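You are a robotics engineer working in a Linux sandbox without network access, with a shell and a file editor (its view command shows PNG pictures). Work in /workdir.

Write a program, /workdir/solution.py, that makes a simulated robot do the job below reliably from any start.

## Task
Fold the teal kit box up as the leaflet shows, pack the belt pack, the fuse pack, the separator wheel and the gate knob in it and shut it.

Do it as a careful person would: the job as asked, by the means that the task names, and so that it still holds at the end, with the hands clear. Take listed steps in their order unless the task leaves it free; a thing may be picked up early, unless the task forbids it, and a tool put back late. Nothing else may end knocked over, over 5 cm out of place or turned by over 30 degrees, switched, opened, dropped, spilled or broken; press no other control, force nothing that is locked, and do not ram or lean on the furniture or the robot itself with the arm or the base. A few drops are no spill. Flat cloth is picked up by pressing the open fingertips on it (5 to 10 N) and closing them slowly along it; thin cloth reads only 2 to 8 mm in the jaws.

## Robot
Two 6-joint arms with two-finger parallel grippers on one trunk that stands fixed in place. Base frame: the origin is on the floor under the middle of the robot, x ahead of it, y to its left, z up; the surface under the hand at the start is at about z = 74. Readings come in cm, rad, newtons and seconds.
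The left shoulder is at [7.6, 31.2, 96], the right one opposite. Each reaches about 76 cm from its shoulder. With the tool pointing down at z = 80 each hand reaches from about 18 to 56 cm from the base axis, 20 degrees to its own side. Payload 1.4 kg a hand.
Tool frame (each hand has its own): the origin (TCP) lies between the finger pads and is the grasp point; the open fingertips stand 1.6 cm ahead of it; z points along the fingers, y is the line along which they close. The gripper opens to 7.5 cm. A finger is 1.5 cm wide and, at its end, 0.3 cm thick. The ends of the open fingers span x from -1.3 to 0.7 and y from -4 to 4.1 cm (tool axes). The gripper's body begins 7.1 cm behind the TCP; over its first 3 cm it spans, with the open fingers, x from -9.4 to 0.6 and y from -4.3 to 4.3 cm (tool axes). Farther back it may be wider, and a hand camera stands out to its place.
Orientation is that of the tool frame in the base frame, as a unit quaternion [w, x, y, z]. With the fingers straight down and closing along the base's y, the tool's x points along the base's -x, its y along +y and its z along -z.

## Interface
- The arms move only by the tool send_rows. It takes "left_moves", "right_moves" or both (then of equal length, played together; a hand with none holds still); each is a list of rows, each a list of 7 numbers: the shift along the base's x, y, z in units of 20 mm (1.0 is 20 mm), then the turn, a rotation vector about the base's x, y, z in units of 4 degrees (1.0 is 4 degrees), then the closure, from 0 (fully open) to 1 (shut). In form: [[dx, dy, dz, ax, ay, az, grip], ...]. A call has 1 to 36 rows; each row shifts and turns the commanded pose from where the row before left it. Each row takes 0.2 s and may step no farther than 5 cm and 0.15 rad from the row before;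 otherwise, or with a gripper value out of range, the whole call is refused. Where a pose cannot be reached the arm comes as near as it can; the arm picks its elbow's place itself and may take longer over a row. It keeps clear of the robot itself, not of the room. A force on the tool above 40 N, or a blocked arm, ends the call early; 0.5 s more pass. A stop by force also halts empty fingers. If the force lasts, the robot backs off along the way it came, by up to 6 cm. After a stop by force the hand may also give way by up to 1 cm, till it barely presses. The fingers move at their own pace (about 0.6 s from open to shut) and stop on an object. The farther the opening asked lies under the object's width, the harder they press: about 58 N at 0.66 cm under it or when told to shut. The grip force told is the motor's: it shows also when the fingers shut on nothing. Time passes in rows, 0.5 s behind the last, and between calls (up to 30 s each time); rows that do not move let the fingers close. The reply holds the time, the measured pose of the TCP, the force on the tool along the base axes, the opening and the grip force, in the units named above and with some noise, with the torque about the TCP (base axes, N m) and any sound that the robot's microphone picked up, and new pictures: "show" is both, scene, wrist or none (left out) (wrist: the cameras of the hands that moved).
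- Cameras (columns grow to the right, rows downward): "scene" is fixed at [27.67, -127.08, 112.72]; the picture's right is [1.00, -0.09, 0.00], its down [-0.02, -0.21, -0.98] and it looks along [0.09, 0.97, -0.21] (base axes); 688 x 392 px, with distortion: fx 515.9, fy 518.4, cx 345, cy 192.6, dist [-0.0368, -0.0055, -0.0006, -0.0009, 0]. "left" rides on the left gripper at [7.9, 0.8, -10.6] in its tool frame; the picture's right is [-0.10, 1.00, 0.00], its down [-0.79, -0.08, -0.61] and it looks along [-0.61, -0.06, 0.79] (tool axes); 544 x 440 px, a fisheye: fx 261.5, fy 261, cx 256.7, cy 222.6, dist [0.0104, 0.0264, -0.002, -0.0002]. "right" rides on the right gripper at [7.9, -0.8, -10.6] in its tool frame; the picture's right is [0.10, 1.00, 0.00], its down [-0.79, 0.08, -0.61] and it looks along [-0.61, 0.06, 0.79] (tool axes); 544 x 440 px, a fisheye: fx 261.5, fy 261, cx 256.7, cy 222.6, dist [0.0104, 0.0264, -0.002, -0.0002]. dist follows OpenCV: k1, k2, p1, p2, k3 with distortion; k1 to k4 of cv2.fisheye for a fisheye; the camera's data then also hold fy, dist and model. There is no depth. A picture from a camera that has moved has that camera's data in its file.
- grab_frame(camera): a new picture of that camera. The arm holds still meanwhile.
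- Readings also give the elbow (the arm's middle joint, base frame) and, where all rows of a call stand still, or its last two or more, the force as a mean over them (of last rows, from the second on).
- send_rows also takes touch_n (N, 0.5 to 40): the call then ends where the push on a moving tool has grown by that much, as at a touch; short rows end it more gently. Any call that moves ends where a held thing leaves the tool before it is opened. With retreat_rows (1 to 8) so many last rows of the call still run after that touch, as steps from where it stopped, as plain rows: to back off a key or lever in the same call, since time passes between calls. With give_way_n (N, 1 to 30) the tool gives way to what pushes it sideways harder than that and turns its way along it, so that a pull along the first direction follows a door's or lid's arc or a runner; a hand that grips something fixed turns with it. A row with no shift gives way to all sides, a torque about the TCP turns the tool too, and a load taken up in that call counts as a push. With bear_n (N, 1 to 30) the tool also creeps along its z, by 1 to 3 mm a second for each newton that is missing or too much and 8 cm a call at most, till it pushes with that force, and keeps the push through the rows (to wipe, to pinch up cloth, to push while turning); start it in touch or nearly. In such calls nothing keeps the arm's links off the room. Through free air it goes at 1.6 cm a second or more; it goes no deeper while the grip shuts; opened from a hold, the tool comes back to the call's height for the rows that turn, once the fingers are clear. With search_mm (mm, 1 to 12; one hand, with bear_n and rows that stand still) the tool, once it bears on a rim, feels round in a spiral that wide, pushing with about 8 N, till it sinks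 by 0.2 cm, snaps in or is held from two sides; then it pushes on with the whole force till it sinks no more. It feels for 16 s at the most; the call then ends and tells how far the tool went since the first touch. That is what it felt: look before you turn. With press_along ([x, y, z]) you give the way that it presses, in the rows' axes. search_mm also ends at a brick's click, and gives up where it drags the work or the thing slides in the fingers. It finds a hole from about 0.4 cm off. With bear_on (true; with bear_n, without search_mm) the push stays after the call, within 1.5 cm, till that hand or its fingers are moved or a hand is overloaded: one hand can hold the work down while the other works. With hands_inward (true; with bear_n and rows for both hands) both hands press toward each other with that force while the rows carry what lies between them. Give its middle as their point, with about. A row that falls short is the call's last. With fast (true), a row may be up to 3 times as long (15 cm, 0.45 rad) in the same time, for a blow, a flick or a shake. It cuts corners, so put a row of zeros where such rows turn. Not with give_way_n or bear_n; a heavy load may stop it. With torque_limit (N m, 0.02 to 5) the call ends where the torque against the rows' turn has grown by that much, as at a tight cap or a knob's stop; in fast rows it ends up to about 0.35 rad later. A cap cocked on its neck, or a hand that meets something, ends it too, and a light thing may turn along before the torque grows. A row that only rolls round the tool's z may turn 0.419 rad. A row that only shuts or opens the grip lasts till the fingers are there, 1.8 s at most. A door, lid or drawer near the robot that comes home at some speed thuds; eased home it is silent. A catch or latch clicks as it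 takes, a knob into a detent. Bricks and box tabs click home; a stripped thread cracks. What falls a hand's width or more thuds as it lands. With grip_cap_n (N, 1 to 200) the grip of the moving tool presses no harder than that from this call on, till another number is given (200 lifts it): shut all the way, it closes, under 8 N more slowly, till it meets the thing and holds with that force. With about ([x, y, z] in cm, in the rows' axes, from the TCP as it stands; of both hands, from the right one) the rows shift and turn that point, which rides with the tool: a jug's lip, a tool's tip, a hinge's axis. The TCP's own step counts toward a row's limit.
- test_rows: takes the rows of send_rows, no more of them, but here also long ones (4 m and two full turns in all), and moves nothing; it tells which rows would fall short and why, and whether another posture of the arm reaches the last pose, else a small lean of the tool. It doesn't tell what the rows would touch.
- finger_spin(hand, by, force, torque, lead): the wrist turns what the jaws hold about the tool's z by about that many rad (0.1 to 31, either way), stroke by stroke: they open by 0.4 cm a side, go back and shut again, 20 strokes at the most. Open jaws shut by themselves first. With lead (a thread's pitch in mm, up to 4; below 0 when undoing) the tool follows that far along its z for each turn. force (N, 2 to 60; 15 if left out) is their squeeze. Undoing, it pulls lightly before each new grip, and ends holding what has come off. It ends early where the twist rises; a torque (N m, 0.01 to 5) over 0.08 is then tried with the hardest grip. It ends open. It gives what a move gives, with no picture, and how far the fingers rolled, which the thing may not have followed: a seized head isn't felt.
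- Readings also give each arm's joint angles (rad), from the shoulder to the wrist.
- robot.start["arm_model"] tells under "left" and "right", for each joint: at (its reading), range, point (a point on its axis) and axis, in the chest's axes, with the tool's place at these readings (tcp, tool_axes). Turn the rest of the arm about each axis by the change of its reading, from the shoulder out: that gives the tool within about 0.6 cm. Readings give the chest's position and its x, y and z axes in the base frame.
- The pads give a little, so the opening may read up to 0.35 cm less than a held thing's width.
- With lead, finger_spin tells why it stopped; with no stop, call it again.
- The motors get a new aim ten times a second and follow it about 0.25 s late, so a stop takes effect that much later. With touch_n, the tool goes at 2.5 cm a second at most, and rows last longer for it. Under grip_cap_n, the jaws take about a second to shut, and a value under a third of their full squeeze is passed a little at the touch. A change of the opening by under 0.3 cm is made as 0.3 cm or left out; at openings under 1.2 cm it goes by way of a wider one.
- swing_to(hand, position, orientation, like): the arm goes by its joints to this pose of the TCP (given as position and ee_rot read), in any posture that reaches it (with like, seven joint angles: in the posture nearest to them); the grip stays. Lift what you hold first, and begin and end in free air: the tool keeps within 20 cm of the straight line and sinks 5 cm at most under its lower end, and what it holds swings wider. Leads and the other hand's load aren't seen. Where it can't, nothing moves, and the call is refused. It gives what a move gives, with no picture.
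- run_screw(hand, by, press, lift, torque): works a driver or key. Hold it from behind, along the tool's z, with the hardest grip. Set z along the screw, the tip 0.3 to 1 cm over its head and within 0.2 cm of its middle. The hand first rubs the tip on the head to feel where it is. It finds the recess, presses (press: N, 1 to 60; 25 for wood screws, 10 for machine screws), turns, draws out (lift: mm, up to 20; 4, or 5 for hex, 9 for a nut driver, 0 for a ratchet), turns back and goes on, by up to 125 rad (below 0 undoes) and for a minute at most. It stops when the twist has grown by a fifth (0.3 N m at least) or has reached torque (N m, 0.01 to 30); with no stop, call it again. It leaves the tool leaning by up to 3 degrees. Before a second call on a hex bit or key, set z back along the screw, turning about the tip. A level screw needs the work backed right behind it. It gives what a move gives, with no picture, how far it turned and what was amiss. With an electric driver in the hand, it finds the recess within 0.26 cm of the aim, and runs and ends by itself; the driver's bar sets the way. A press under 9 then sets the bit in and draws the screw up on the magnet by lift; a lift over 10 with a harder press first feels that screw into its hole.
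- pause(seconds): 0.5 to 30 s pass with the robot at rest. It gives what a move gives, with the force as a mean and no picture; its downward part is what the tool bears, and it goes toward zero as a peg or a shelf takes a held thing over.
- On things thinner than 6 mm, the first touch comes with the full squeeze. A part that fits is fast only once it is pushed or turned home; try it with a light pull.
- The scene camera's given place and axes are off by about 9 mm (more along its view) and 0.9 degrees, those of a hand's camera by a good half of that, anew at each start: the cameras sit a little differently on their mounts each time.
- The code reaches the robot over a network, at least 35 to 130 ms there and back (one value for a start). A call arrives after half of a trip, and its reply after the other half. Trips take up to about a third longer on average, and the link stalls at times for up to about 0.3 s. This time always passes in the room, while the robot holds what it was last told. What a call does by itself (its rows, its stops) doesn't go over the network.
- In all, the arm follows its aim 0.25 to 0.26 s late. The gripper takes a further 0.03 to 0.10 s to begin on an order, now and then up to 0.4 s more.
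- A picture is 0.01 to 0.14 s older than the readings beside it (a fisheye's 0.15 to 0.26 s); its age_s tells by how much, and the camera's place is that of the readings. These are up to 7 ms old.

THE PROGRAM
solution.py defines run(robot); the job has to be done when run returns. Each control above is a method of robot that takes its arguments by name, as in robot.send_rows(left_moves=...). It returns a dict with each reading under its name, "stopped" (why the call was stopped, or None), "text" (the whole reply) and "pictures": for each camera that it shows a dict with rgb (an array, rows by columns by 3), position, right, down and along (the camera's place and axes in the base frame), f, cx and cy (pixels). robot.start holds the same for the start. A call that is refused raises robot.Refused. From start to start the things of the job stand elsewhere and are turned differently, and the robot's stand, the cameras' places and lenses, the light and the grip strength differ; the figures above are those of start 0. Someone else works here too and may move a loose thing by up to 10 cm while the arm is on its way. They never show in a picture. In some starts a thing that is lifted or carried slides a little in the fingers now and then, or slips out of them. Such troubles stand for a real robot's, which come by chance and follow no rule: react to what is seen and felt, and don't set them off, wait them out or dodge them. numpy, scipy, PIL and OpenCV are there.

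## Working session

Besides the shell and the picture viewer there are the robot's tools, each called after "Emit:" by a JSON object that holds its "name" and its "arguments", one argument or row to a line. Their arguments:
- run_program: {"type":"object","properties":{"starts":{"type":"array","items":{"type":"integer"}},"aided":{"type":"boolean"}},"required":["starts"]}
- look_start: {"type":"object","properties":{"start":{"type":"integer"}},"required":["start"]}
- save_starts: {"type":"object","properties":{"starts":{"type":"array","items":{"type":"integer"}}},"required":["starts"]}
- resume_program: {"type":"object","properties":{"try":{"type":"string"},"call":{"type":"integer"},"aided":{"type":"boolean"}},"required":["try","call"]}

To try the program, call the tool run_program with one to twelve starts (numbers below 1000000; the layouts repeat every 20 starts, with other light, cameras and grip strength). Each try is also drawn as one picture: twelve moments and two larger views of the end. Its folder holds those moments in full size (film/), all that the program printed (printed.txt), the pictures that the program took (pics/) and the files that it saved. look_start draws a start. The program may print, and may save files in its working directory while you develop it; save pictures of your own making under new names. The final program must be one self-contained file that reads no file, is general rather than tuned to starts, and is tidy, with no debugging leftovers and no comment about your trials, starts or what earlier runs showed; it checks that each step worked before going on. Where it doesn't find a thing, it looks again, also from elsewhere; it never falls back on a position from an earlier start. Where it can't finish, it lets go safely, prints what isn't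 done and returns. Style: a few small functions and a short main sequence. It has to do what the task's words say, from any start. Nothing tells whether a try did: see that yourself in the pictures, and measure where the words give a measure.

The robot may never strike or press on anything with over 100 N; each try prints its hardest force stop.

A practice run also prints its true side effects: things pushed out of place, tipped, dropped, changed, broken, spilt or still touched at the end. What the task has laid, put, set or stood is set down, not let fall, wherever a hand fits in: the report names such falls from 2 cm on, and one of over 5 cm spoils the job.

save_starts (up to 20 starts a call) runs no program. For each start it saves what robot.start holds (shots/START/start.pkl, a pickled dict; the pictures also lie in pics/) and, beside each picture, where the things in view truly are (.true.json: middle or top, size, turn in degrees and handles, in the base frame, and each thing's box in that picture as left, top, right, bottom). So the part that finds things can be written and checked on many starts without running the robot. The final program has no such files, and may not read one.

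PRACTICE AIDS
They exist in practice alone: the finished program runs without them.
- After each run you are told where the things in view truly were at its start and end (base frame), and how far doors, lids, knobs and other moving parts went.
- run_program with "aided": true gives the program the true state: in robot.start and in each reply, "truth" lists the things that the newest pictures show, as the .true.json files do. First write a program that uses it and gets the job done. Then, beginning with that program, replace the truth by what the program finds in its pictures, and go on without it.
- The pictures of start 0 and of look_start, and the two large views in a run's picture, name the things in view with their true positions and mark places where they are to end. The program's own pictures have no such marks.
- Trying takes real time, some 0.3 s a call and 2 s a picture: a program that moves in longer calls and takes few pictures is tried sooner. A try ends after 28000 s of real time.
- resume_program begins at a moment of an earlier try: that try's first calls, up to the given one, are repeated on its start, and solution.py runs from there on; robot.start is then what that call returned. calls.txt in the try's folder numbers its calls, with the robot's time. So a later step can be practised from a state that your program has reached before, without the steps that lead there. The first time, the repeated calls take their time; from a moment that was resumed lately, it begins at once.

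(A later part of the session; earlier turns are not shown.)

```bash
cd /workdir/dev; ls; wc -l p*.py; cat p6_fold.py
```

```text
all.py
base.py
bench53.pkl
cal53.pkl
calib.pkl
cam.py
dall.sh
dbg.py
dry.py
e1.py
e10.py
e11.py
e12.py
e13.py
e14.py
e15.py
e16.py
e17.py
e18.py
e19.py
e2.py
e20.py
e21.py
e22.py
e23.py
e24.py
e25.py
e26.py
e27.py
e28.py
e29.py
e3.py
e30.py
e31.py
e32.py
e33.py
e34.py
e35.py
e36.py
e37.py
e38.py
e39.py
e4.py
e40.py
e5.py
e6.py
e7.py
e8.py
e9.py
errmodel.py
film.py
flatfit.py
lg.py
lib.py
median.npy
mk.py
mont.py
old
old_p2.txt
opt.py
outline.py
p1_geometry.py
p2_belief.py
p3_rig.py
p4_bench.py
p5_things.py
p6_fold.py
p7_lid.py
p8_main.py
pr.sh
probe.pkl
show.py
t1.py
t10.py
t11.py
t12.py
t13.py
t14.py
t15.py
t16.py
t17.py
t18.py
t19.py
t2.py
t20.py
t21.py
t22.py
t23.py
t24.py
t25.py
t3.py
t4.py
t5.py
t6.py
t7.py
t8.py
t9.py
tips.py
tips2.py
tr.py
zoom.py
  257 p1_geometry.py
  217 p2_belief.py
  167 p3_rig.py
  131 p4_bench.py
  189 p5_things.py
  323 p6_fold.py
  115 p7_lid.py
   24 p8_main.py
 1423 total


# ---------------------------------------------------------------- folding

def repeat(rig, done, work, check, failure):
    """Works at a step, and again for as long as the check shows that it is not done."""
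    if failure in rig.robot.skip: return  # dbg
    for attempt in range(6):
        if done():
            rig.robot.skip.add(failure)  # dbg
            return
        try:
            work(attempt)
        except Amiss as why:
            print(f"Again: {why}.")
            rig.park(*HANDS)
        check()
        mark(rig, None, failure.split(" does")[0].split(" do ")[0][4:].replace(" ", "_") + "_" * attempt)  # dbg
    if not done():
        raise Failed(failure)


def enter(rig, hand, pose, grip):
    """Brings a hand from its own side to above a pose, and has a look from there."""
    up = shift(0, 0, rig.headroom(hand) - apply(pose, TIP)[2]) @ pose
    rig.go(hand, shift(0, 8 * OUTWARD[hand], 0) @ up, up, grip=grip, speed=14)
    rig.look(hand)


def hold(rig, hand, pose, force):
    """Holds the card down with the shut fingers."""
    enter(rig, hand, pose, SHUT)
    rig.go(hand, shift(0, 0, 0.8) @ pose)
    rig.press(hand, pose, force)


def inspect(rig, hand, point, creases, choices, height=14):
    """Measures the box's place and the angles of some creases, from above a point of it."""
    for further in 0, 4, 8:
        target = apply(rig.box, (point[0], point[1] + further * OUTWARD[hand], 0))
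        way = target[:2] - SHOULDERS[hand]
        lean = -np.interp(np.linalg.norm(way) + height + further, (46, 78), (0, 35)) * unit(way)
        above = hand_at(target, -4 * further * OUTWARD[hand], lean) @ shift(-3, 0, -height - further)
        rig.move({hand: [shift(max(0, 32 - above[0, 3]), 0, 0) @ above]}, grip={hand: OPEN}, speed=14)
        rig.belief.loosen(1, 2)
        if rig.belief.measure(rig.view(hand), creases, choices):
            compare(rig, "seen")  # dbg
            return rig.park(hand)
    raise Failed("the box does not look as it should")


def drag(rig, goal):
    """Slides the box along the bench under both hands."""
    def pads(place, height):
        left, right = apply(box_at(*place), [(0, 19, height), (0, -1.5, height)])
        return {"left": hand_at(left, -45, easy_lean("left", left) + (0, 15)),
                "right": hand_at(right, 25, easy_lean("right", right) + (0, -12))}

    def tips():
        return np.array([apply(rig.pose(hand), TIP)[:2] @ (1, 1j) for hand in HANDS])

    rig.move({hand: [pose] for hand, pose in pads(rig.belief.place, rig.headroom("left")).items()}, grip=dict.fromkeys(HANDS, SHUT), speed=14)
    for hand in HANDS:
        rig.look(hand)
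    aim = place = rig.belief.place
    rig.move({hand: [pose] for hand, pose in pads(place, 1).items()})
    for hand, pose in pads(place, CARD).items():
        rig.press(hand, inv(rig.box) @ pose, 8)
    held = (tips() - place[:2] @ (1, 1j)) / np.exp(1j * np.radians(place[2]))
    for _ in range(3):
        way = np.linspace(aim, aim + goal - place, 4)[1:]
        rig.move({hand: [pads(p, CARD - 0.3)[hand] for p in way] for hand in HANDS}, speed=5, push=dict(rig.push))
        angle = np.angle(np.diff(tips()) / np.diff(held))[0]
        middle = tips().mean() - held.mean() * np.exp(1j * angle)
        aim, place = way[-1], np.array([middle.real, middle.imag, np.degrees(angle)])
        if np.abs((goal - place) / (0.5, 0.7, 2)).max() < 1:
            break
    rig.belief.x[BOX_PART] = place
    rig.move({hand: [shift(0, 0, z) @ rig.pose(hand) for z in (1, 10)] for hand in HANDS})
    rig.belief.loosen(2, 5)
    for hand in HANDS:
        rig.look(hand)
    compare(rig, "dragged")  # dbg
    rig.park(*HANDS)


def bring_box(rig, bench, x, y):
    """Gets the box to a place, square to the robot, with nothing in the way of the work."""
    goal = np.array([x, y, 0])
    for _ in range(3):
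        if np.abs((goal - rig.belief.place) / (1.1, 2, 3.5)).max() < 1:
            return
        zone = (np.abs(GRID - ((bench.far + bench.near) / 2, -1)) < ((bench.near - bench.far) / 2 + 17, 32)).all(-1)
        for place in np.linspace(rig.belief.place, goal, 6):
            zone |= cover(apply(box_at(*place), edge_points(rig.belief.angles(), -1)))
        clear(rig, bench, zone)
        drag(rig, goal)


class Flap:
    """A panel beside a flat one, as a hand works on it."""

    def __init__(self, hand, spot, out, length, lean, aside=0):
        """`spot` is on the crease and `out` points across it; the wrist leans outward and aside."""
        self.hand, self.length, self.lean, self.aside = hand, length, lean, aside
        self.spot, self.out = np.r_[spot, 0.0], np.r_[out, 0.0]
        self.yaw = -90 * OUTWARD[hand] * abs(out[0])
        self.side = int(np.sign(hand_at((0, 0, 0), self.yaw)[:3, 1] @ self.out))

    def at(self, x, z, gap=7.5, lean=0):
        """The outer finger's end x outside the crease and z above it."""
        lean = self.aside * OUTWARD[self.hand] * Y + (self.lean + lean) * self.out
        return finger_at(self.spot + x * self.out + z * Z, self.yaw, lean[:2], self.side, gap)

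    def finger(self, rig):
        """Where the outer finger's end is: how far outside the crease, and how far above it."""
        tip = rig.tip(self.hand, self.side) - self.spot
        return np.array([tip @ self.out, tip[2]])

    def lift(self, rig):
        """Leans a fingertip on the flat panel's edge and draws it up by friction, so that it stays ajar."""
        hand, length = self.hand, self.length
        rig.go(hand, self.at(length + 1.3, 0.8), grip=OPEN)
        rig.press(hand, self.at(length + 1.3, -CARD), 11)
        note(rig, "down", [hand], side=self.side)  # dbg
        down, rise = rig.push[hand][2] * Z, np.clip(self.finger(rig)[1] + 0.35, -0.4, 0.5)
        rig.go(hand, self.at(length, -CARD - 0.2), self.at(*polar(length, 9) + (0, rise)),
               push=[down - 9 * self.out, -9 * self.out], speed=1.5)
        note(rig, "edge", [hand], side=self.side)  # dbg
        off = self.finger(rig)[0] - length
        if abs(off) < 1.5:
            rig.go(hand, *[self.at(*polar(length, a) + (off, rise)) for a in (22, 35, 48)], push=-9 * self.out, speed=3)
            note(rig, "lifted", [hand], side=self.side)  # dbg
        if abs(off) >= 1.5 or self.finger(rig)[0] < polar(length, 48)[0] + off - 2.2:
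            raise Amiss("the finger slipped off the card's edge")
        rig.go(hand, self.at(*polar(length, 35) + (off, rise)), self.at(length + 1 + off, 2.2), speed=4)

    def bend(self, rig, angle):
        """Pushes the panel from ajar over to `angle`, holds it there a while and lets it spring back."""
        hand, length, height = self.hand, self.length, self.length - 2
        rig.go(hand, self.at(length + 1, 2.2), self.at(length + 0.9, 0.1), grip=OPEN, push=[0 * Z, -2 * Z], speed=5)
        rig.go(hand, *[self.at(*polar(length, a) - (0, 1.1)) for a in (17, 30, 45, 60, 70)], self.at(0.8, height, 6, 4),
               self.at(0, height, 4.5, 8), grip=[OPEN] * 5 + [0.2, 0.4], push=-4 * self.out, speed=4)
        x = height / np.tan(np.radians(min(angle, 115)))
        for push in 2, 4, 6, 8:
            rig.go(hand, self.at(x, height, 3, 10), grip=0.6, push=-push * self.out, speed=4)
            note(rig, "over", [hand], side=self.side, cam=hand)  # dbg
            if self.finger(rig)[0] < x + 0.5:
                break
        if angle > 135:  # from here on the finger has to push down, or it would slide off the edge
            rig.go(hand, *[self.at(*polar(length - 1.7, a), 3, 10) for a in (135, angle, angle)], speed=4,
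                   push=[-share * push * self.out - down * Z for share, down in ((0.55, 3), (0.3, 4), (0.3, 7))])
        rig.wait(8)
        note(rig, "bent", [hand], side=self.side, cam=hand)  # dbg
        rig.go(hand, self.at(x, height, 3, 10), self.at(0, height, 4, 5), self.at(2, height, 5), self.at(2, length + 1.5, 5),
               grip=[0.6, closure(4), closure(5), closure(5)], speed=5)


# For each flap: how it is worked on, how the other hand holds the card, and how far it has to be bent to stay up.
FLAPS = {
    "far side": (Flap("right", (9.65, -1), (1, 0), 5.5, 9, 22), hand_at((-1.5, 3, CARD), -110, (-20, 22)), 150),
    "near side": (Flap("left", (-9.65, 0.5), (-1, 0), 5.5, 6, 22), hand_at((1.5, -5.5, CARD), 60, (10, -28)), 150),
    "far wing": (Flap("left", (9.24, 23), (1, 0), 4.62, 9, 22), hand_at((-1.5, 19, CARD), 110, (-20, -22)), 158),
    "near wing": (Flap("right", (-9.24, 22.5), (-1, 0), 4.62, 6, 18.5), hand_at((1.5, 27.5, CARD), -60, (9, 32)), 158),
    "flap": (Flap("left", (0, 28.96), (0, 1), 4.59, 12), hand_at((0, 18, CARD), 0, (0, -25)), 110),
}


def fold_flap(rig, crease, attempt):
    flap, holder, angle = FLAPS[crease]
    hands = ("right", "left") if flap.spot[1] < 10 else ("left", "right")
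    for hand in hands:
        if hand == flap.hand:
            enter(rig, hand, flap.at(flap.length + 1, 0), OPEN)
        else:
            hold(rig, hand, holder, 24)
    if rig.angle(crease) < 14:
        flap.lift(rig)
    flap.bend(rig, min(angle + 5 * attempt * (rig.angle(crease) > 14), 165))
    for ear in hanging_on([crease])[1:]:  # the flat panels bend a side's ears outward as it goes over
        rig.belief.expect(ear, -22, 10)
    rig.park(*hands[::-1])


def fold_ear(rig, crease, attempt):
    """Sweeps an ear round its upright crease, from outside to well past square."""
    s, e = (1 if "far" in crease else -1), (1 if "back" in crease else -1)
    hand, yaw = ("left", 60 + 10 * s) if e > 0 else ("right", -80 - 8 * s)

    def at(angle, z=1.0):
        beyond, inside = polar(4.6, angle)
        lean = s * np.interp(angle, (30, 150), (6, -16)) - 4 * (s > 0 and e > 0), 18 * e
        return hand_at((s * (9.65 - inside), e * (7.8 + beyond), z), yaw, lean)

    def push(angle):
        beyond, inside = polar(1.3 * (angle > 0), angle + 90)
        return -s * inside, e * beyond, 0

    hold(rig, OTHER[hand], hand_at((0, -16, CARD), 20, (0, -15)) if e > 0 else hand_at((0, 21, CARD), -20, (0, 15)), 12)
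    angles = np.linspace(np.clip(rig.angle(crease) - 25, -60, 10), 166, 13)
    enter(rig, hand, at(angles[0]), SHUT)
    rig.go(hand, *map(at, angles), push=list(map(push, angles)), speed=4)
    note(rig, "ear", [hand], cam=hand)  # dbg
    rig.go(hand, *map(at, (145, 125, 105, 85, 65)), at(65, 8), speed=6)
    rig.park(hand, OTHER[hand])


def stand_sides(rig):
    """Pushes the side walls upright: folding the ears leaves them leaning outward."""
    def at(s, out, z):
        return hand_at((s * (9.65 + out), -7, z), 90, (0, -25))

    enter(rig, "right", at(1, 3, 0), SHUT)
    for s in 1, -1:
        rig.go("right", at(s, 3, 8), at(s, 3, 3.5))
        rig.go("right", at(s, 1.2, 3.5), at(s, 0.3, 3.5), push=[0 * X, -4 * s * X], speed=4)
        rig.wait(2)
        note(rig, "nudge", ["right"], cam="right")  # dbg
        rig.go("right", at(s, 0.8, 3.5), at(s, 2, 3.5), at(s, 2, 8), speed=4)
        rig.belief.expect("far side" if s > 0 else "near side", 88, 3)


def astride(x, z, outer, lean=15, push=(0, 0)):
    """The inner finger's end x outside the front crease and z above it, the other one at least `outer` outside it."""
    gap = min(max(0, outer - x - 0.3) / np.cos(np.radians(lean)), 7.5)
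    return finger_at((0, -8.17 - x, z), 0, (0, -lean), 1, gap), closure(gap), (0, -push[0], push[1])


def pinching(gap, z, up=0):
    """The jaws across the front wall, with the inner wall between them."""
    return hand_at((-0.8, -8.4 + gap / 2, z), 0, (-6, 0)), closure(gap), (0, 0, up)


def raise_front(rig):
    """Pushes the front wall up from flat, and the inner wall over till it is level."""
    rim = Flap("right", (0, -13.66), (0, -1), 5.94, 12)
    enter(rig, "right", rim.at(7, 0), OPEN)
    if edge_points(rig.belief.angles())[EDGE_PANEL == list(PANELS).index("inner"), 2].max() < 1.3:
        rim.lift(rig)
    rig.go("right", rim.at(7.5, 6), speed=6)
    rig.play("right", [astride(13.5, 6, 0), astride(13, 0.2, 0)], 6)
    rig.play("right", [astride(11.3, 0.2, 0, push=(-3, 0))]
             + [astride(*polar(11.43, a) + (0.3, -1.8), 0.7, push=(-3, 0)) for a in (20, 35, 50, 65, 80, 90)], 4)
    note(rig, "up", ["right"], side=1, cam="left")  # dbg
    rig.play("right", [astride(*polar(4.2, a) + (0, 5.6), 2, push=polar(3, a + 90)) for a in range(105, 181, 15)], 3)


def roll_front(rig):
    """Rolls the inner wall over the ears and down, and pinches it into place."""
    hold(rig, "left", hand_at((-1, 3.5, CARD), 0, (-12, 20)), 22)
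    if rig.angle("front") < 35:
        stand_sides(rig)
        raise_front(rig)
    else:
        rig.play("right", [astride(-1, 14, 8), astride(-2.8, 6.6, 8), astride(-4.2, 6, 2)], 6)
    note(rig, "over", ["right"], side=1, cam="left")  # dbg
    rig.play("right", [astride(*polar(3.4, a) + (-0.68, 5.49) - polar(0.3, a + 90), outer, lean, (0, -4))
                       for a, outer, lean in ((195, 1.5, 15), (210, 1.1, 11), (225, 0.7, 7.5))]
             + [pinching(3.3, 2), pinching(3.2, 1.3)], 2)
    note(rig, "low", ["right"], side=1, cam="left")  # dbg
    for gap, z in (2.6, 1.3), (2.2, 1.5), (1.8, 1.8), (1.4, 2.0), (0.9, 2.1), (0.5, 2.1):
        rig.play("right", [pinching(gap, z, 2)] * 2, 1)
    note(rig, f"pinch {rig.now['right_grip_width']}", ["right"], side=1, cam="left")  # dbg
    for z, push in (1.8, 8), (1.4, 12), (1.2, 15), (1.0, 20):
        rig.go("right", pinching(0.9, z)[0], grip=SHUT, push=-push * Z, speed=1, grip_cap_n=35)
    note(rig, f"pushed {rig.now['right_grip_width']}", ["right"], side=1, cam="left")  # dbg
    rig.go("right", pinching(0.9, 1.2)[0], speed=5, grip_cap_n=200)
    rig.go("right", *[pinching(1, z)[0] for z in (1.2, 1.2, 1.2, 8)], grip=0.6, speed=5)
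    rig.park("right", "left")


def seat_tabs(rig):
    """Presses on the inner edge of the front wall's top, here and there, till the tabs click home."""
    enter(rig, "right", hand_at((-5, -7.7, 0), 90), SHUT)
    for v in -7.75, -8.15, -7.4:
        for u in -5, 5:
            pose = hand_at((u, v, 5.8), 90)
            rig.go("right", shift(0, 0, 2.5) @ pose, shift(0, 0, 0.5) @ pose, speed=5)
            rig.press("right", pose, 28 if v < -8 else 20)
            note(rig, f"seat {rig.clicks}", ["right"], cam="right")  # dbg
            rig.go("right", pose, shift(0, 0, 2.5) @ pose, speed=4)
        if rig.clicks:
            break
    rig.park("right")


FRONT = ("front", "rim", "inner")
FRONT_STATES = [(90, 90, 90)] + [(front, *rest) for front in (0, 10, 25, 40, 52, 64)
                                 for rest in ((0, 0), (14, 5), (30, 20), (45, 35), (52, 60))]


def lock_front(rig, bench):
    """Folds the double front wall and locks it."""
    def check():
        inspect(rig, "right", (0, -6), FRONT, FRONT_STATES)

    def work(_):
        if rig.angle("front") < 80:
            bring_box(rig, bench, bench.far, -9)
            rig.clicks = 0
            roll_front(rig)
            check()
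            mark(rig, None, "rolled")  # dbg
        if rig.angle("front") > 80:
            seat_tabs(rig)

    repeat(rig, lambda: rig.angle("front") > 80 and rig.clicks, work, check, "the front wall does not lock")
    for crease in *FRONT, "near front ear", "far front ear":
        rig.belief.expect(crease, 90, 0.5)


def fold(rig, bench, crease, place, wanted):
    """Folds a crease, with the box at a place that suits it, so that it stays between two angles."""
    middle = np.mean(PANELS[crease][3], 0).clip((-9.5, -6), (9.5, 28))

    def work(attempt):
        bring_box(rig, bench, *place)
        (fold_flap if crease in FLAPS else fold_ear)(rig, crease, attempt)

    def check():
        inspect(rig, "left" if middle[1] > 3 else "right", middle, [crease], np.c_[-30 * ("ear" in crease):125:6])

    repeat(rig, lambda: wanted[0] < rig.angle(crease) < wanted[1], work, check, f"the {crease} does not stay folded")
```

```bash
cd /workdir/dev; cat p7_lid.py p8_main.py all.py dbg.py
```

```text
# ---------------------------------------------------------------- the lid

LID_STATES = list(itertools.product((0, 12, 22, 32, 40, 48, 56, 64, 72, 81, 90), range(0, 91, 10)))
RIM_HOLD = hand_at((0, -8.0, 5.9), -35, (0, -35))
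BACKSTOP = hand_at((0, 9.6, -CARD), 0, (0, 12))


def on_panel(name, v, off, back, lid, flap=0):
    """Height and place along the box of the point of a panel that is at v in the flat blank and `off` its inside."""
    return apply(panel_poses({"back": back, "lid": lid, "flap": flap})[name], (0, v, off))[1:]


def behind(back, lid, out=0):
    """The left hand's shut fingers behind the lid: a wedge under its end while it is low, then farther down on it."""
    lean = np.interp(back + lid, (15, 65, 180), (58, 32, 24))
    slope = max(back + lid, 107 - lean)
    v, z = on_panel("lid", 28.96, 0, back, lid) - polar(np.interp(back + lid, (75, 120), (3.5, 8)), slope) + polar(0.4, slope - 90)
    return hand_at((0, v + out, max(z, 1.5)), 0, (-5, lean))


def lift_lid(rig):
    """Pinches the flap and lifts the flat lid by it, so that it stays ajar."""
    def pinch(back, along=2.2):
        lid, flap = max(rig.angle("lid") - back, 0), rig.angle("flap") - 0.45 * back
        return hand_at((0, *on_panel("flap", 28.96 + along, 0, back, lid, flap)), 0, (0, 90 - flap - lid - back))

    enter(rig, "left", pinch(0, 8), 0.5)
    rig.go("left", pinch(0, 6), pinch(0), speed=4)
    rig.go("left", pinch(0), grip=SHUT, grip_cap_n=12)
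    note(rig, f"pinched {rig.now['left_grip_width']}", ["left"])  # dbg
    rig.go("left", *map(pinch, (10, 20, 30, 40, 50, 62)), speed=4)
    rig.wait(5)
    rig.go("left", pinch(46), pinch(30), speed=4)
    rig.go("left", pinch(30), grip=0.5, grip_cap_n=200)
    rig.go("left", pinch(30, 7), speed=5)
    rig.belief.expect("back", 22, 6)
    rig.belief.expect("lid", 0, 4)


def push_lid(rig, back, lid):
    """Pushes the lid from behind, from where it stands to these angles."""
    now = rig.angle("back"), max(rig.angle("lid"), 0)
    start = behind(*now, 5)
    rig.go("left", shift(0, 0, max(0, 10 - apply(start, TIP)[2])) @ start, start, grip=SHUT)
    way = np.linspace(now, (back, max(lid, now[1])), 9)
    rig.go("left", *[behind(*angles) for angles in way], speed=4, push=[0 * Y] + [-1.5 * Y] * 8)
    note(rig, "pushed", ["left"], cam="right")  # dbg


def raise_back(rig):
    """Folds the back wall up; it springs back about half way, with the lid standing on it."""
    hold(rig, "right", RIM_HOLD, 12)
    if rig.angle("back") < 12:
        lift_lid(rig)
    else:
        push_lid(rig, 88, 40)
        rig.wait(5)
        rig.go("left", behind(75, 32), behind(62, 26), behind(45, 18, 2), behind(45, 18, 9), speed=6)
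    rig.park("left", "right")


def jaws(upper, lower, up=0):
    """The right hand's pose and closure with its fingers' ends at two points (v, z) of the box's middle plane."""
    v, z = np.subtract(upper, lower)
    gap = min(np.hypot(v, z) - 0.3, 7.5)
    return finger_at((0, *upper), 0, (0, -np.degrees(np.arctan2(z, v))), 1, gap) @ shift(0, 0, -up), closure(gap)


def corner(lid, flap, on_lid, on_flap, ahead):
    """Points on the outside of the lid and of its flap, so far from the crease between them."""
    return (on_panel("lid", 28.96 - on_lid, -0.25, 90, lid) + (ahead, 0),
            on_panel("flap", 28.96 + on_flap, -0.3, 90, lid, flap) + (ahead, 0))


def tuck_flap(rig):
    """Brings the lid down, bends its flap in behind the front wall and presses it home."""
    hold(rig, "right", RIM_HOLD, 12)
    push_lid(rig, 90, 48)
    rig.go("right", shift(0, -3, 1.5) @ RIM_HOLD, hand_at((0, -15, 10), 0, (0, -25)), speed=6)
    rig.go("left", behind(90, 55), behind(90, 66), speed=3, push=-Z)
    note(rig, "down", ["left"], cam="right")  # dbg
    first = corner(65, rig.angle("flap") + 8, 2.6, 2.3, -0.5)
    rig.go("right", hand_at((0, -14, 16), 0, (0, -25)), jaws(*first, up=4)[0], grip=jaws(*first)[1], speed=6)
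    rig.go("right", jaws(*first)[0], speed=3)
    note(rig, "touch", ["right"], cam="right left", side=1)  # dbg
    rig.go("left", shift(0, 2, 2.5) @ behind(90, 64), *[shift(0, v, z) @ BACKSTOP for v, z in ((2, 10), (0.7, 2), (0, 0.8))], speed=6)
    rig.press("left", BACKSTOP, 12)
    note(rig, "corner", cam="right left")  # dbg
    ahead = rig.tip("left")[1] - 9.1
    upper, lower = corner(64, 116, 3.5, 2.7, ahead)
    for push in 2, 3, 4, 5:
        rig.play("right", [(*jaws(upper, lower), push * Y)], 2)
        note(rig, "in", ["right"], cam="right left", side=1)  # dbg
        if rig.tip("right", 1)[1] > upper[0] - 0.3:
            break
    upper, lower = corner(81, 106, 3.3, 2.3, ahead)
    rig.play("right", [(*jaws(*corner(74, 114, 3.5, 2.5, ahead)), push * Y - Z), (*jaws(upper, lower), (push - 1) * Y - Z)], 2)
    note(rig, "tucked", ["right"], cam="right left scene", side=1)  # dbg
    home = (ahead - 3.8, 5.6), (ahead - 11.4, 4)
    rig.play("right", [(*jaws(upper, (ahead + v, 6.4)), -Z) for v in (-7.4, -8.4, -9.6, -10.8)] + [(*jaws(*home), -3 * Z)], 2)
    note(rig, "home", ["right"], cam="right left", side=1)  # dbg
    rig.go("right", jaws(*home, 7)[0], speed=3)
    rig.go("left", *[shift(0, v, z) @ BACKSTOP for v, z in ((0, 0.5), (3, 2), (5, 12))], speed=4)
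    rig.park("left", "right")


def work_lid(rig, bench, how, done, failure):
    def work(_):
        if rig.angle("back") < 12:
            bring_box(rig, bench, 38, -4)
        how(rig)

    repeat(rig, done, work, lambda: inspect(rig, "right", (2, -8), ("back", "lid"), LID_STATES, 22), failure)


# ---------------------------------------------------------------- the job

def fold_up(rig, bench):
    """The leaflet's steps up to the standing back wall. The box is slid to where the hands reach each crease."""
    fold(rig, bench, "far side", (bench.far, -11.5), (87, 108))
    fold(rig, bench, "near side", (bench.near, -11.5), (87, 108))
    for half, place in ("near", (bench.near, -11.5)), ("far", (bench.far, -9)):
        for end in "back", "front":
            fold(rig, bench, f"{half} {end} ear", place, (72, 112))
    lock_front(rig, bench)
    fold(rig, bench, "far wing", (bench.far, -9), (90, 115))
    fold(rig, bench, "near wing", (bench.near, -10.5), (90, 115))
    fold(rig, bench, "flap", (39.5, -10.5), (55, 90))
    work_lid(rig, bench, raise_back, lambda: rig.angle("back") > 30, "the back wall does not stay up")


def job(rig, bench):
    fold_up(rig, bench)
    for name in THINGS:
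        pack(rig, bench, name)
        mark(rig, bench, name[:4])  # dbg
    work_lid(rig, bench, tuck_flap, lambda: min(rig.angle("back"), rig.angle("lid")) > 84, "the lid does not stay shut")
main = job


# ---- development helpers
import pickle, time
np.set_printoptions(precision=2, suppress=True, linewidth=170)
TRUE_NAMES = {"front wall": "front", "wall top": "rim", "inner wall": "inner", "back wall": "back", "lid": "lid", "lid flap": "flap",
              "left side": "near side", "right side": "far side", "left lid wing": "near wing", "right lid wing": "far wing",
              "left front ear": "near front ear", "right front ear": "far front ear", "left back ear": "near back ear", "right back ear": "far back ear"}

def true_angles(truth):
    return {TRUE_NAMES[t["name"][13:]]: t["now"] for t in truth or [] if t["name"][13:] in TRUE_NAMES and "now" in t}

def true_box(truth):
    for t in truth or []:
        if t["name"] == "teal kit box":
            return t["centre"], t["yaw"], t.get("tilt")

def overlay(belief, view, x=None, scale=1):
    im = cv2.resize(view.picture["rgb"][..., ::-1], None, fx=scale, fy=scale, interpolation=cv2.INTER_CUBIC)
    x = belief.x if x is None else x
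    poses = panel_poses(belief.angles(x)); stack = np.array(list(poses.values()))[EDGE_PANEL]
    pts = np.einsum("nij,nj->ni", stack[:, :3, :3], EDGE_POINTS) + stack[:, :3, 3]
    C = inv(belief.camera(view, x)) @ belief.box(x)
    vis = first_hit(poses, inv(C)[:3, 3], pts) > 0.99
    for p, cut in zip(project(view.picture, apply(C, pts[vis])), EDGE_CUT[vis]):
        cv2.circle(im, tuple(np.int32((p + .5) * scale - .5)), 1, (0, 0, 255) if cut else (255, 0, 255), -1)
    return im

class Logged:
    """Records every call for offline study."""
    def __init__(self, robot):
        self._r, self.start, self.Refused = robot, robot.start, robot.Refused
        self.log = [("start", {}, robot.start)]
        self.angles, self.boxtrue, self.n = true_angles(robot.start.get("truth")), true_box(robot.start.get("truth")), 0
        self.marks = {}; self.n0 = 0; self.shown = {}; self.told = {}; self.skip = set()
    def __getattr__(self, name):
        def call(**kw):
            r = getattr(self._r, name)(**kw)
            self.n += 1
            self.log.append((name, kw, r))
            if r.get("pictures"):
                self.fresh = true_angles(r.get("truth")); self.angles.update(self.fresh); self.boxtrue = true_box(r.get("truth")) or self.boxtrue
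            odd = [x for x in r.get("text", "").split("\n") if x and not x.startswith(("left_", "right_", "time_s", "chest", "left joints", "right joints", "taken", "stops so far"))]
            if odd or r.get("stopped"): print("   !", self.n + self.n0, [x[:150].replace("out of reach, approached as far as the arm can", "") for x in odd] or r.get("stopped"))
            return r
        return call

def vec(v, n=1): return '(' + ' '.join('%g' % (round(float(x), n) + 0) for x in v) + ')'

def note(rig, tag, hands=HANDS, cam=None, side=0, gap=7.5):
    R = rig.robot
    s = "%3d %-10s" % (R.n + getattr(R, "n0", 0), tag)
    for h in hands:
        P = TIP + [0, side * (rig.now[h + "_grip_width"] / 2 + .15), 0]
        aim, tip = apply(inv(rig.box) @ rig.goal[h], P), apply(inv(rig.box) @ rig.pose(h), P)
        s += " %s %s off %s F %s" % (h[0], vec(tip), vec(tip - aim), vec(rig.box[:3, :3].T @ rig.now[h + "_force"], 0))
    if cam:
        for c in cam.split() if R.start.get('truth') or STATE else (): R.grab_frame(camera=c)
        s += " | " + " ".join("%s=%.0f" % ("".join(w[:2] for w in k.split()), v) for k, v in R.angles.items() if abs(v - R.told.get(k, 0)) > 2.5) + " " + str(R.boxtrue and vec([*R.boxtrue[0][:2], R.boxtrue[1], R.boxtrue[2] or 0]))
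        R.told.update({k: v for k, v in R.angles.items() if abs(v - R.told.get(k, 0)) > 2.5})
    print(s)

def short(k): return "".join(w[:2] for w in k.split())

def compare(rig, tag):
    R = rig.robot; B = rig.belief; A = B.angles()
    show = [k for k in CREASES if abs(R.angles.get(k, 0) - A[k]) > 2.5 or abs(A[k] - R.shown.get(k, 0)) > 3]
    R.shown.update({k: A[k] for k in show})
    print("%3d %-8s t %.0f box %s true %s |" % (R.n + R.n0, tag, rig.now["time_s"], vec(B.place), R.boxtrue and vec([*R.boxtrue[0][:2], R.boxtrue[1]])),
          " ".join("%s %.0f/%.0f" % (short(k), R.angles.get(k, 0), A[k]) for k in show), "|", *SEEN[-3:])
    SEEN.clear()

def note_things(rig, bench, seen):
    T = {t["name"]: t for t in rig.robot.log[-1][2].get("truth") or []}
    print("%3d things" % (rig.robot.n + rig.robot.n0), *["%s d%.1f (%.1f %.1f %.0f) %s" % (n[:4], d, x, y, a, vec(np.array([x, y]) - T[n]["centre"][:2]) if n in T else "") for d, n, x, y, a in seen])

def mark(rig, bench, name):
    """Remembers the state for resume_program."""
    R = rig.robot; bench = R.bench = bench or R.bench
    n = R.n + R.n0
    R.marks[name] = pickle.loads(pickle.dumps(dict(n=n, x=rig.belief.x, cov=rig.belief.cov, loose=rig.belief.loose, aim=rig.aim, grip=rig.grip, goal=rig.goal, push=rig.push, clicks=rig.clicks,
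                         skip=R.skip, angles=R.angles, model={"arm_model": R.model["arm_model"], "chest position": R.model["chest position"]}, bench=bench.__dict__)))
    print("@", name, n)

def restore(rig, state):
    rig.belief.x, rig.belief.cov, rig.belief.loose = state["x"], state["cov"], state["loose"]
    rig.aim, rig.grip, rig.goal, rig.push, rig.clicks = (state[k] for k in ("aim", "grip", "goal", "push", "clicks"))
    bench = Bench.__new__(Bench); bench.__dict__.update(state["bench"])
    return bench

_print = print
def print(*a, **k):
    _print(*a, **k, file=_out, flush=True) if QUIET else _print(*a, **k)
    if QUIET and str(a[0]).startswith(("Again", "FAILED", "DONE")): _print(*a, **k)
QUIET = False

def run(robot):
    import base64, zlib, traceback
    global QUIET, _out; QUIET = True; _out = open("out.txt", "w")
    R = Logged(robot)
    R.model = robot.start
    state = STATE and pickle.loads(zlib.decompress(base64.b64decode(STATE)))
    if state:
        R.model = state["model"]; R.start = dict(robot.start, **R.model); R.n0 = state["n"]; R.angles = dict(state["angles"]); R.skip = state.get("skip", set())
    rig = Rig(R)
    try:
        bench = restore(rig, state) if state else survey(rig)
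        if not state: compare(rig, "survey"); mark(rig, bench, "survey")
        R.bench = bench
        main(rig, bench)
        print("DONE")
    except Exception as why:
        print("FAILED", [f"{f.name}:{f.lineno}" for f in traceback.extract_tb(why.__traceback__)], repr(why))
    finally:
        for _, _, r in R.log:
            for p in r.get("pictures", {}).values(): p["rgb"] = cv2.imencode(".png", p["rgb"])[1] if p["rgb"].ndim == 3 else p["rgb"]
        pickle.dump(R.log, open("log.pkl", "wb")); pickle.dump(R.marks, open("marks.pkl", "wb"))

SEEN = []
```

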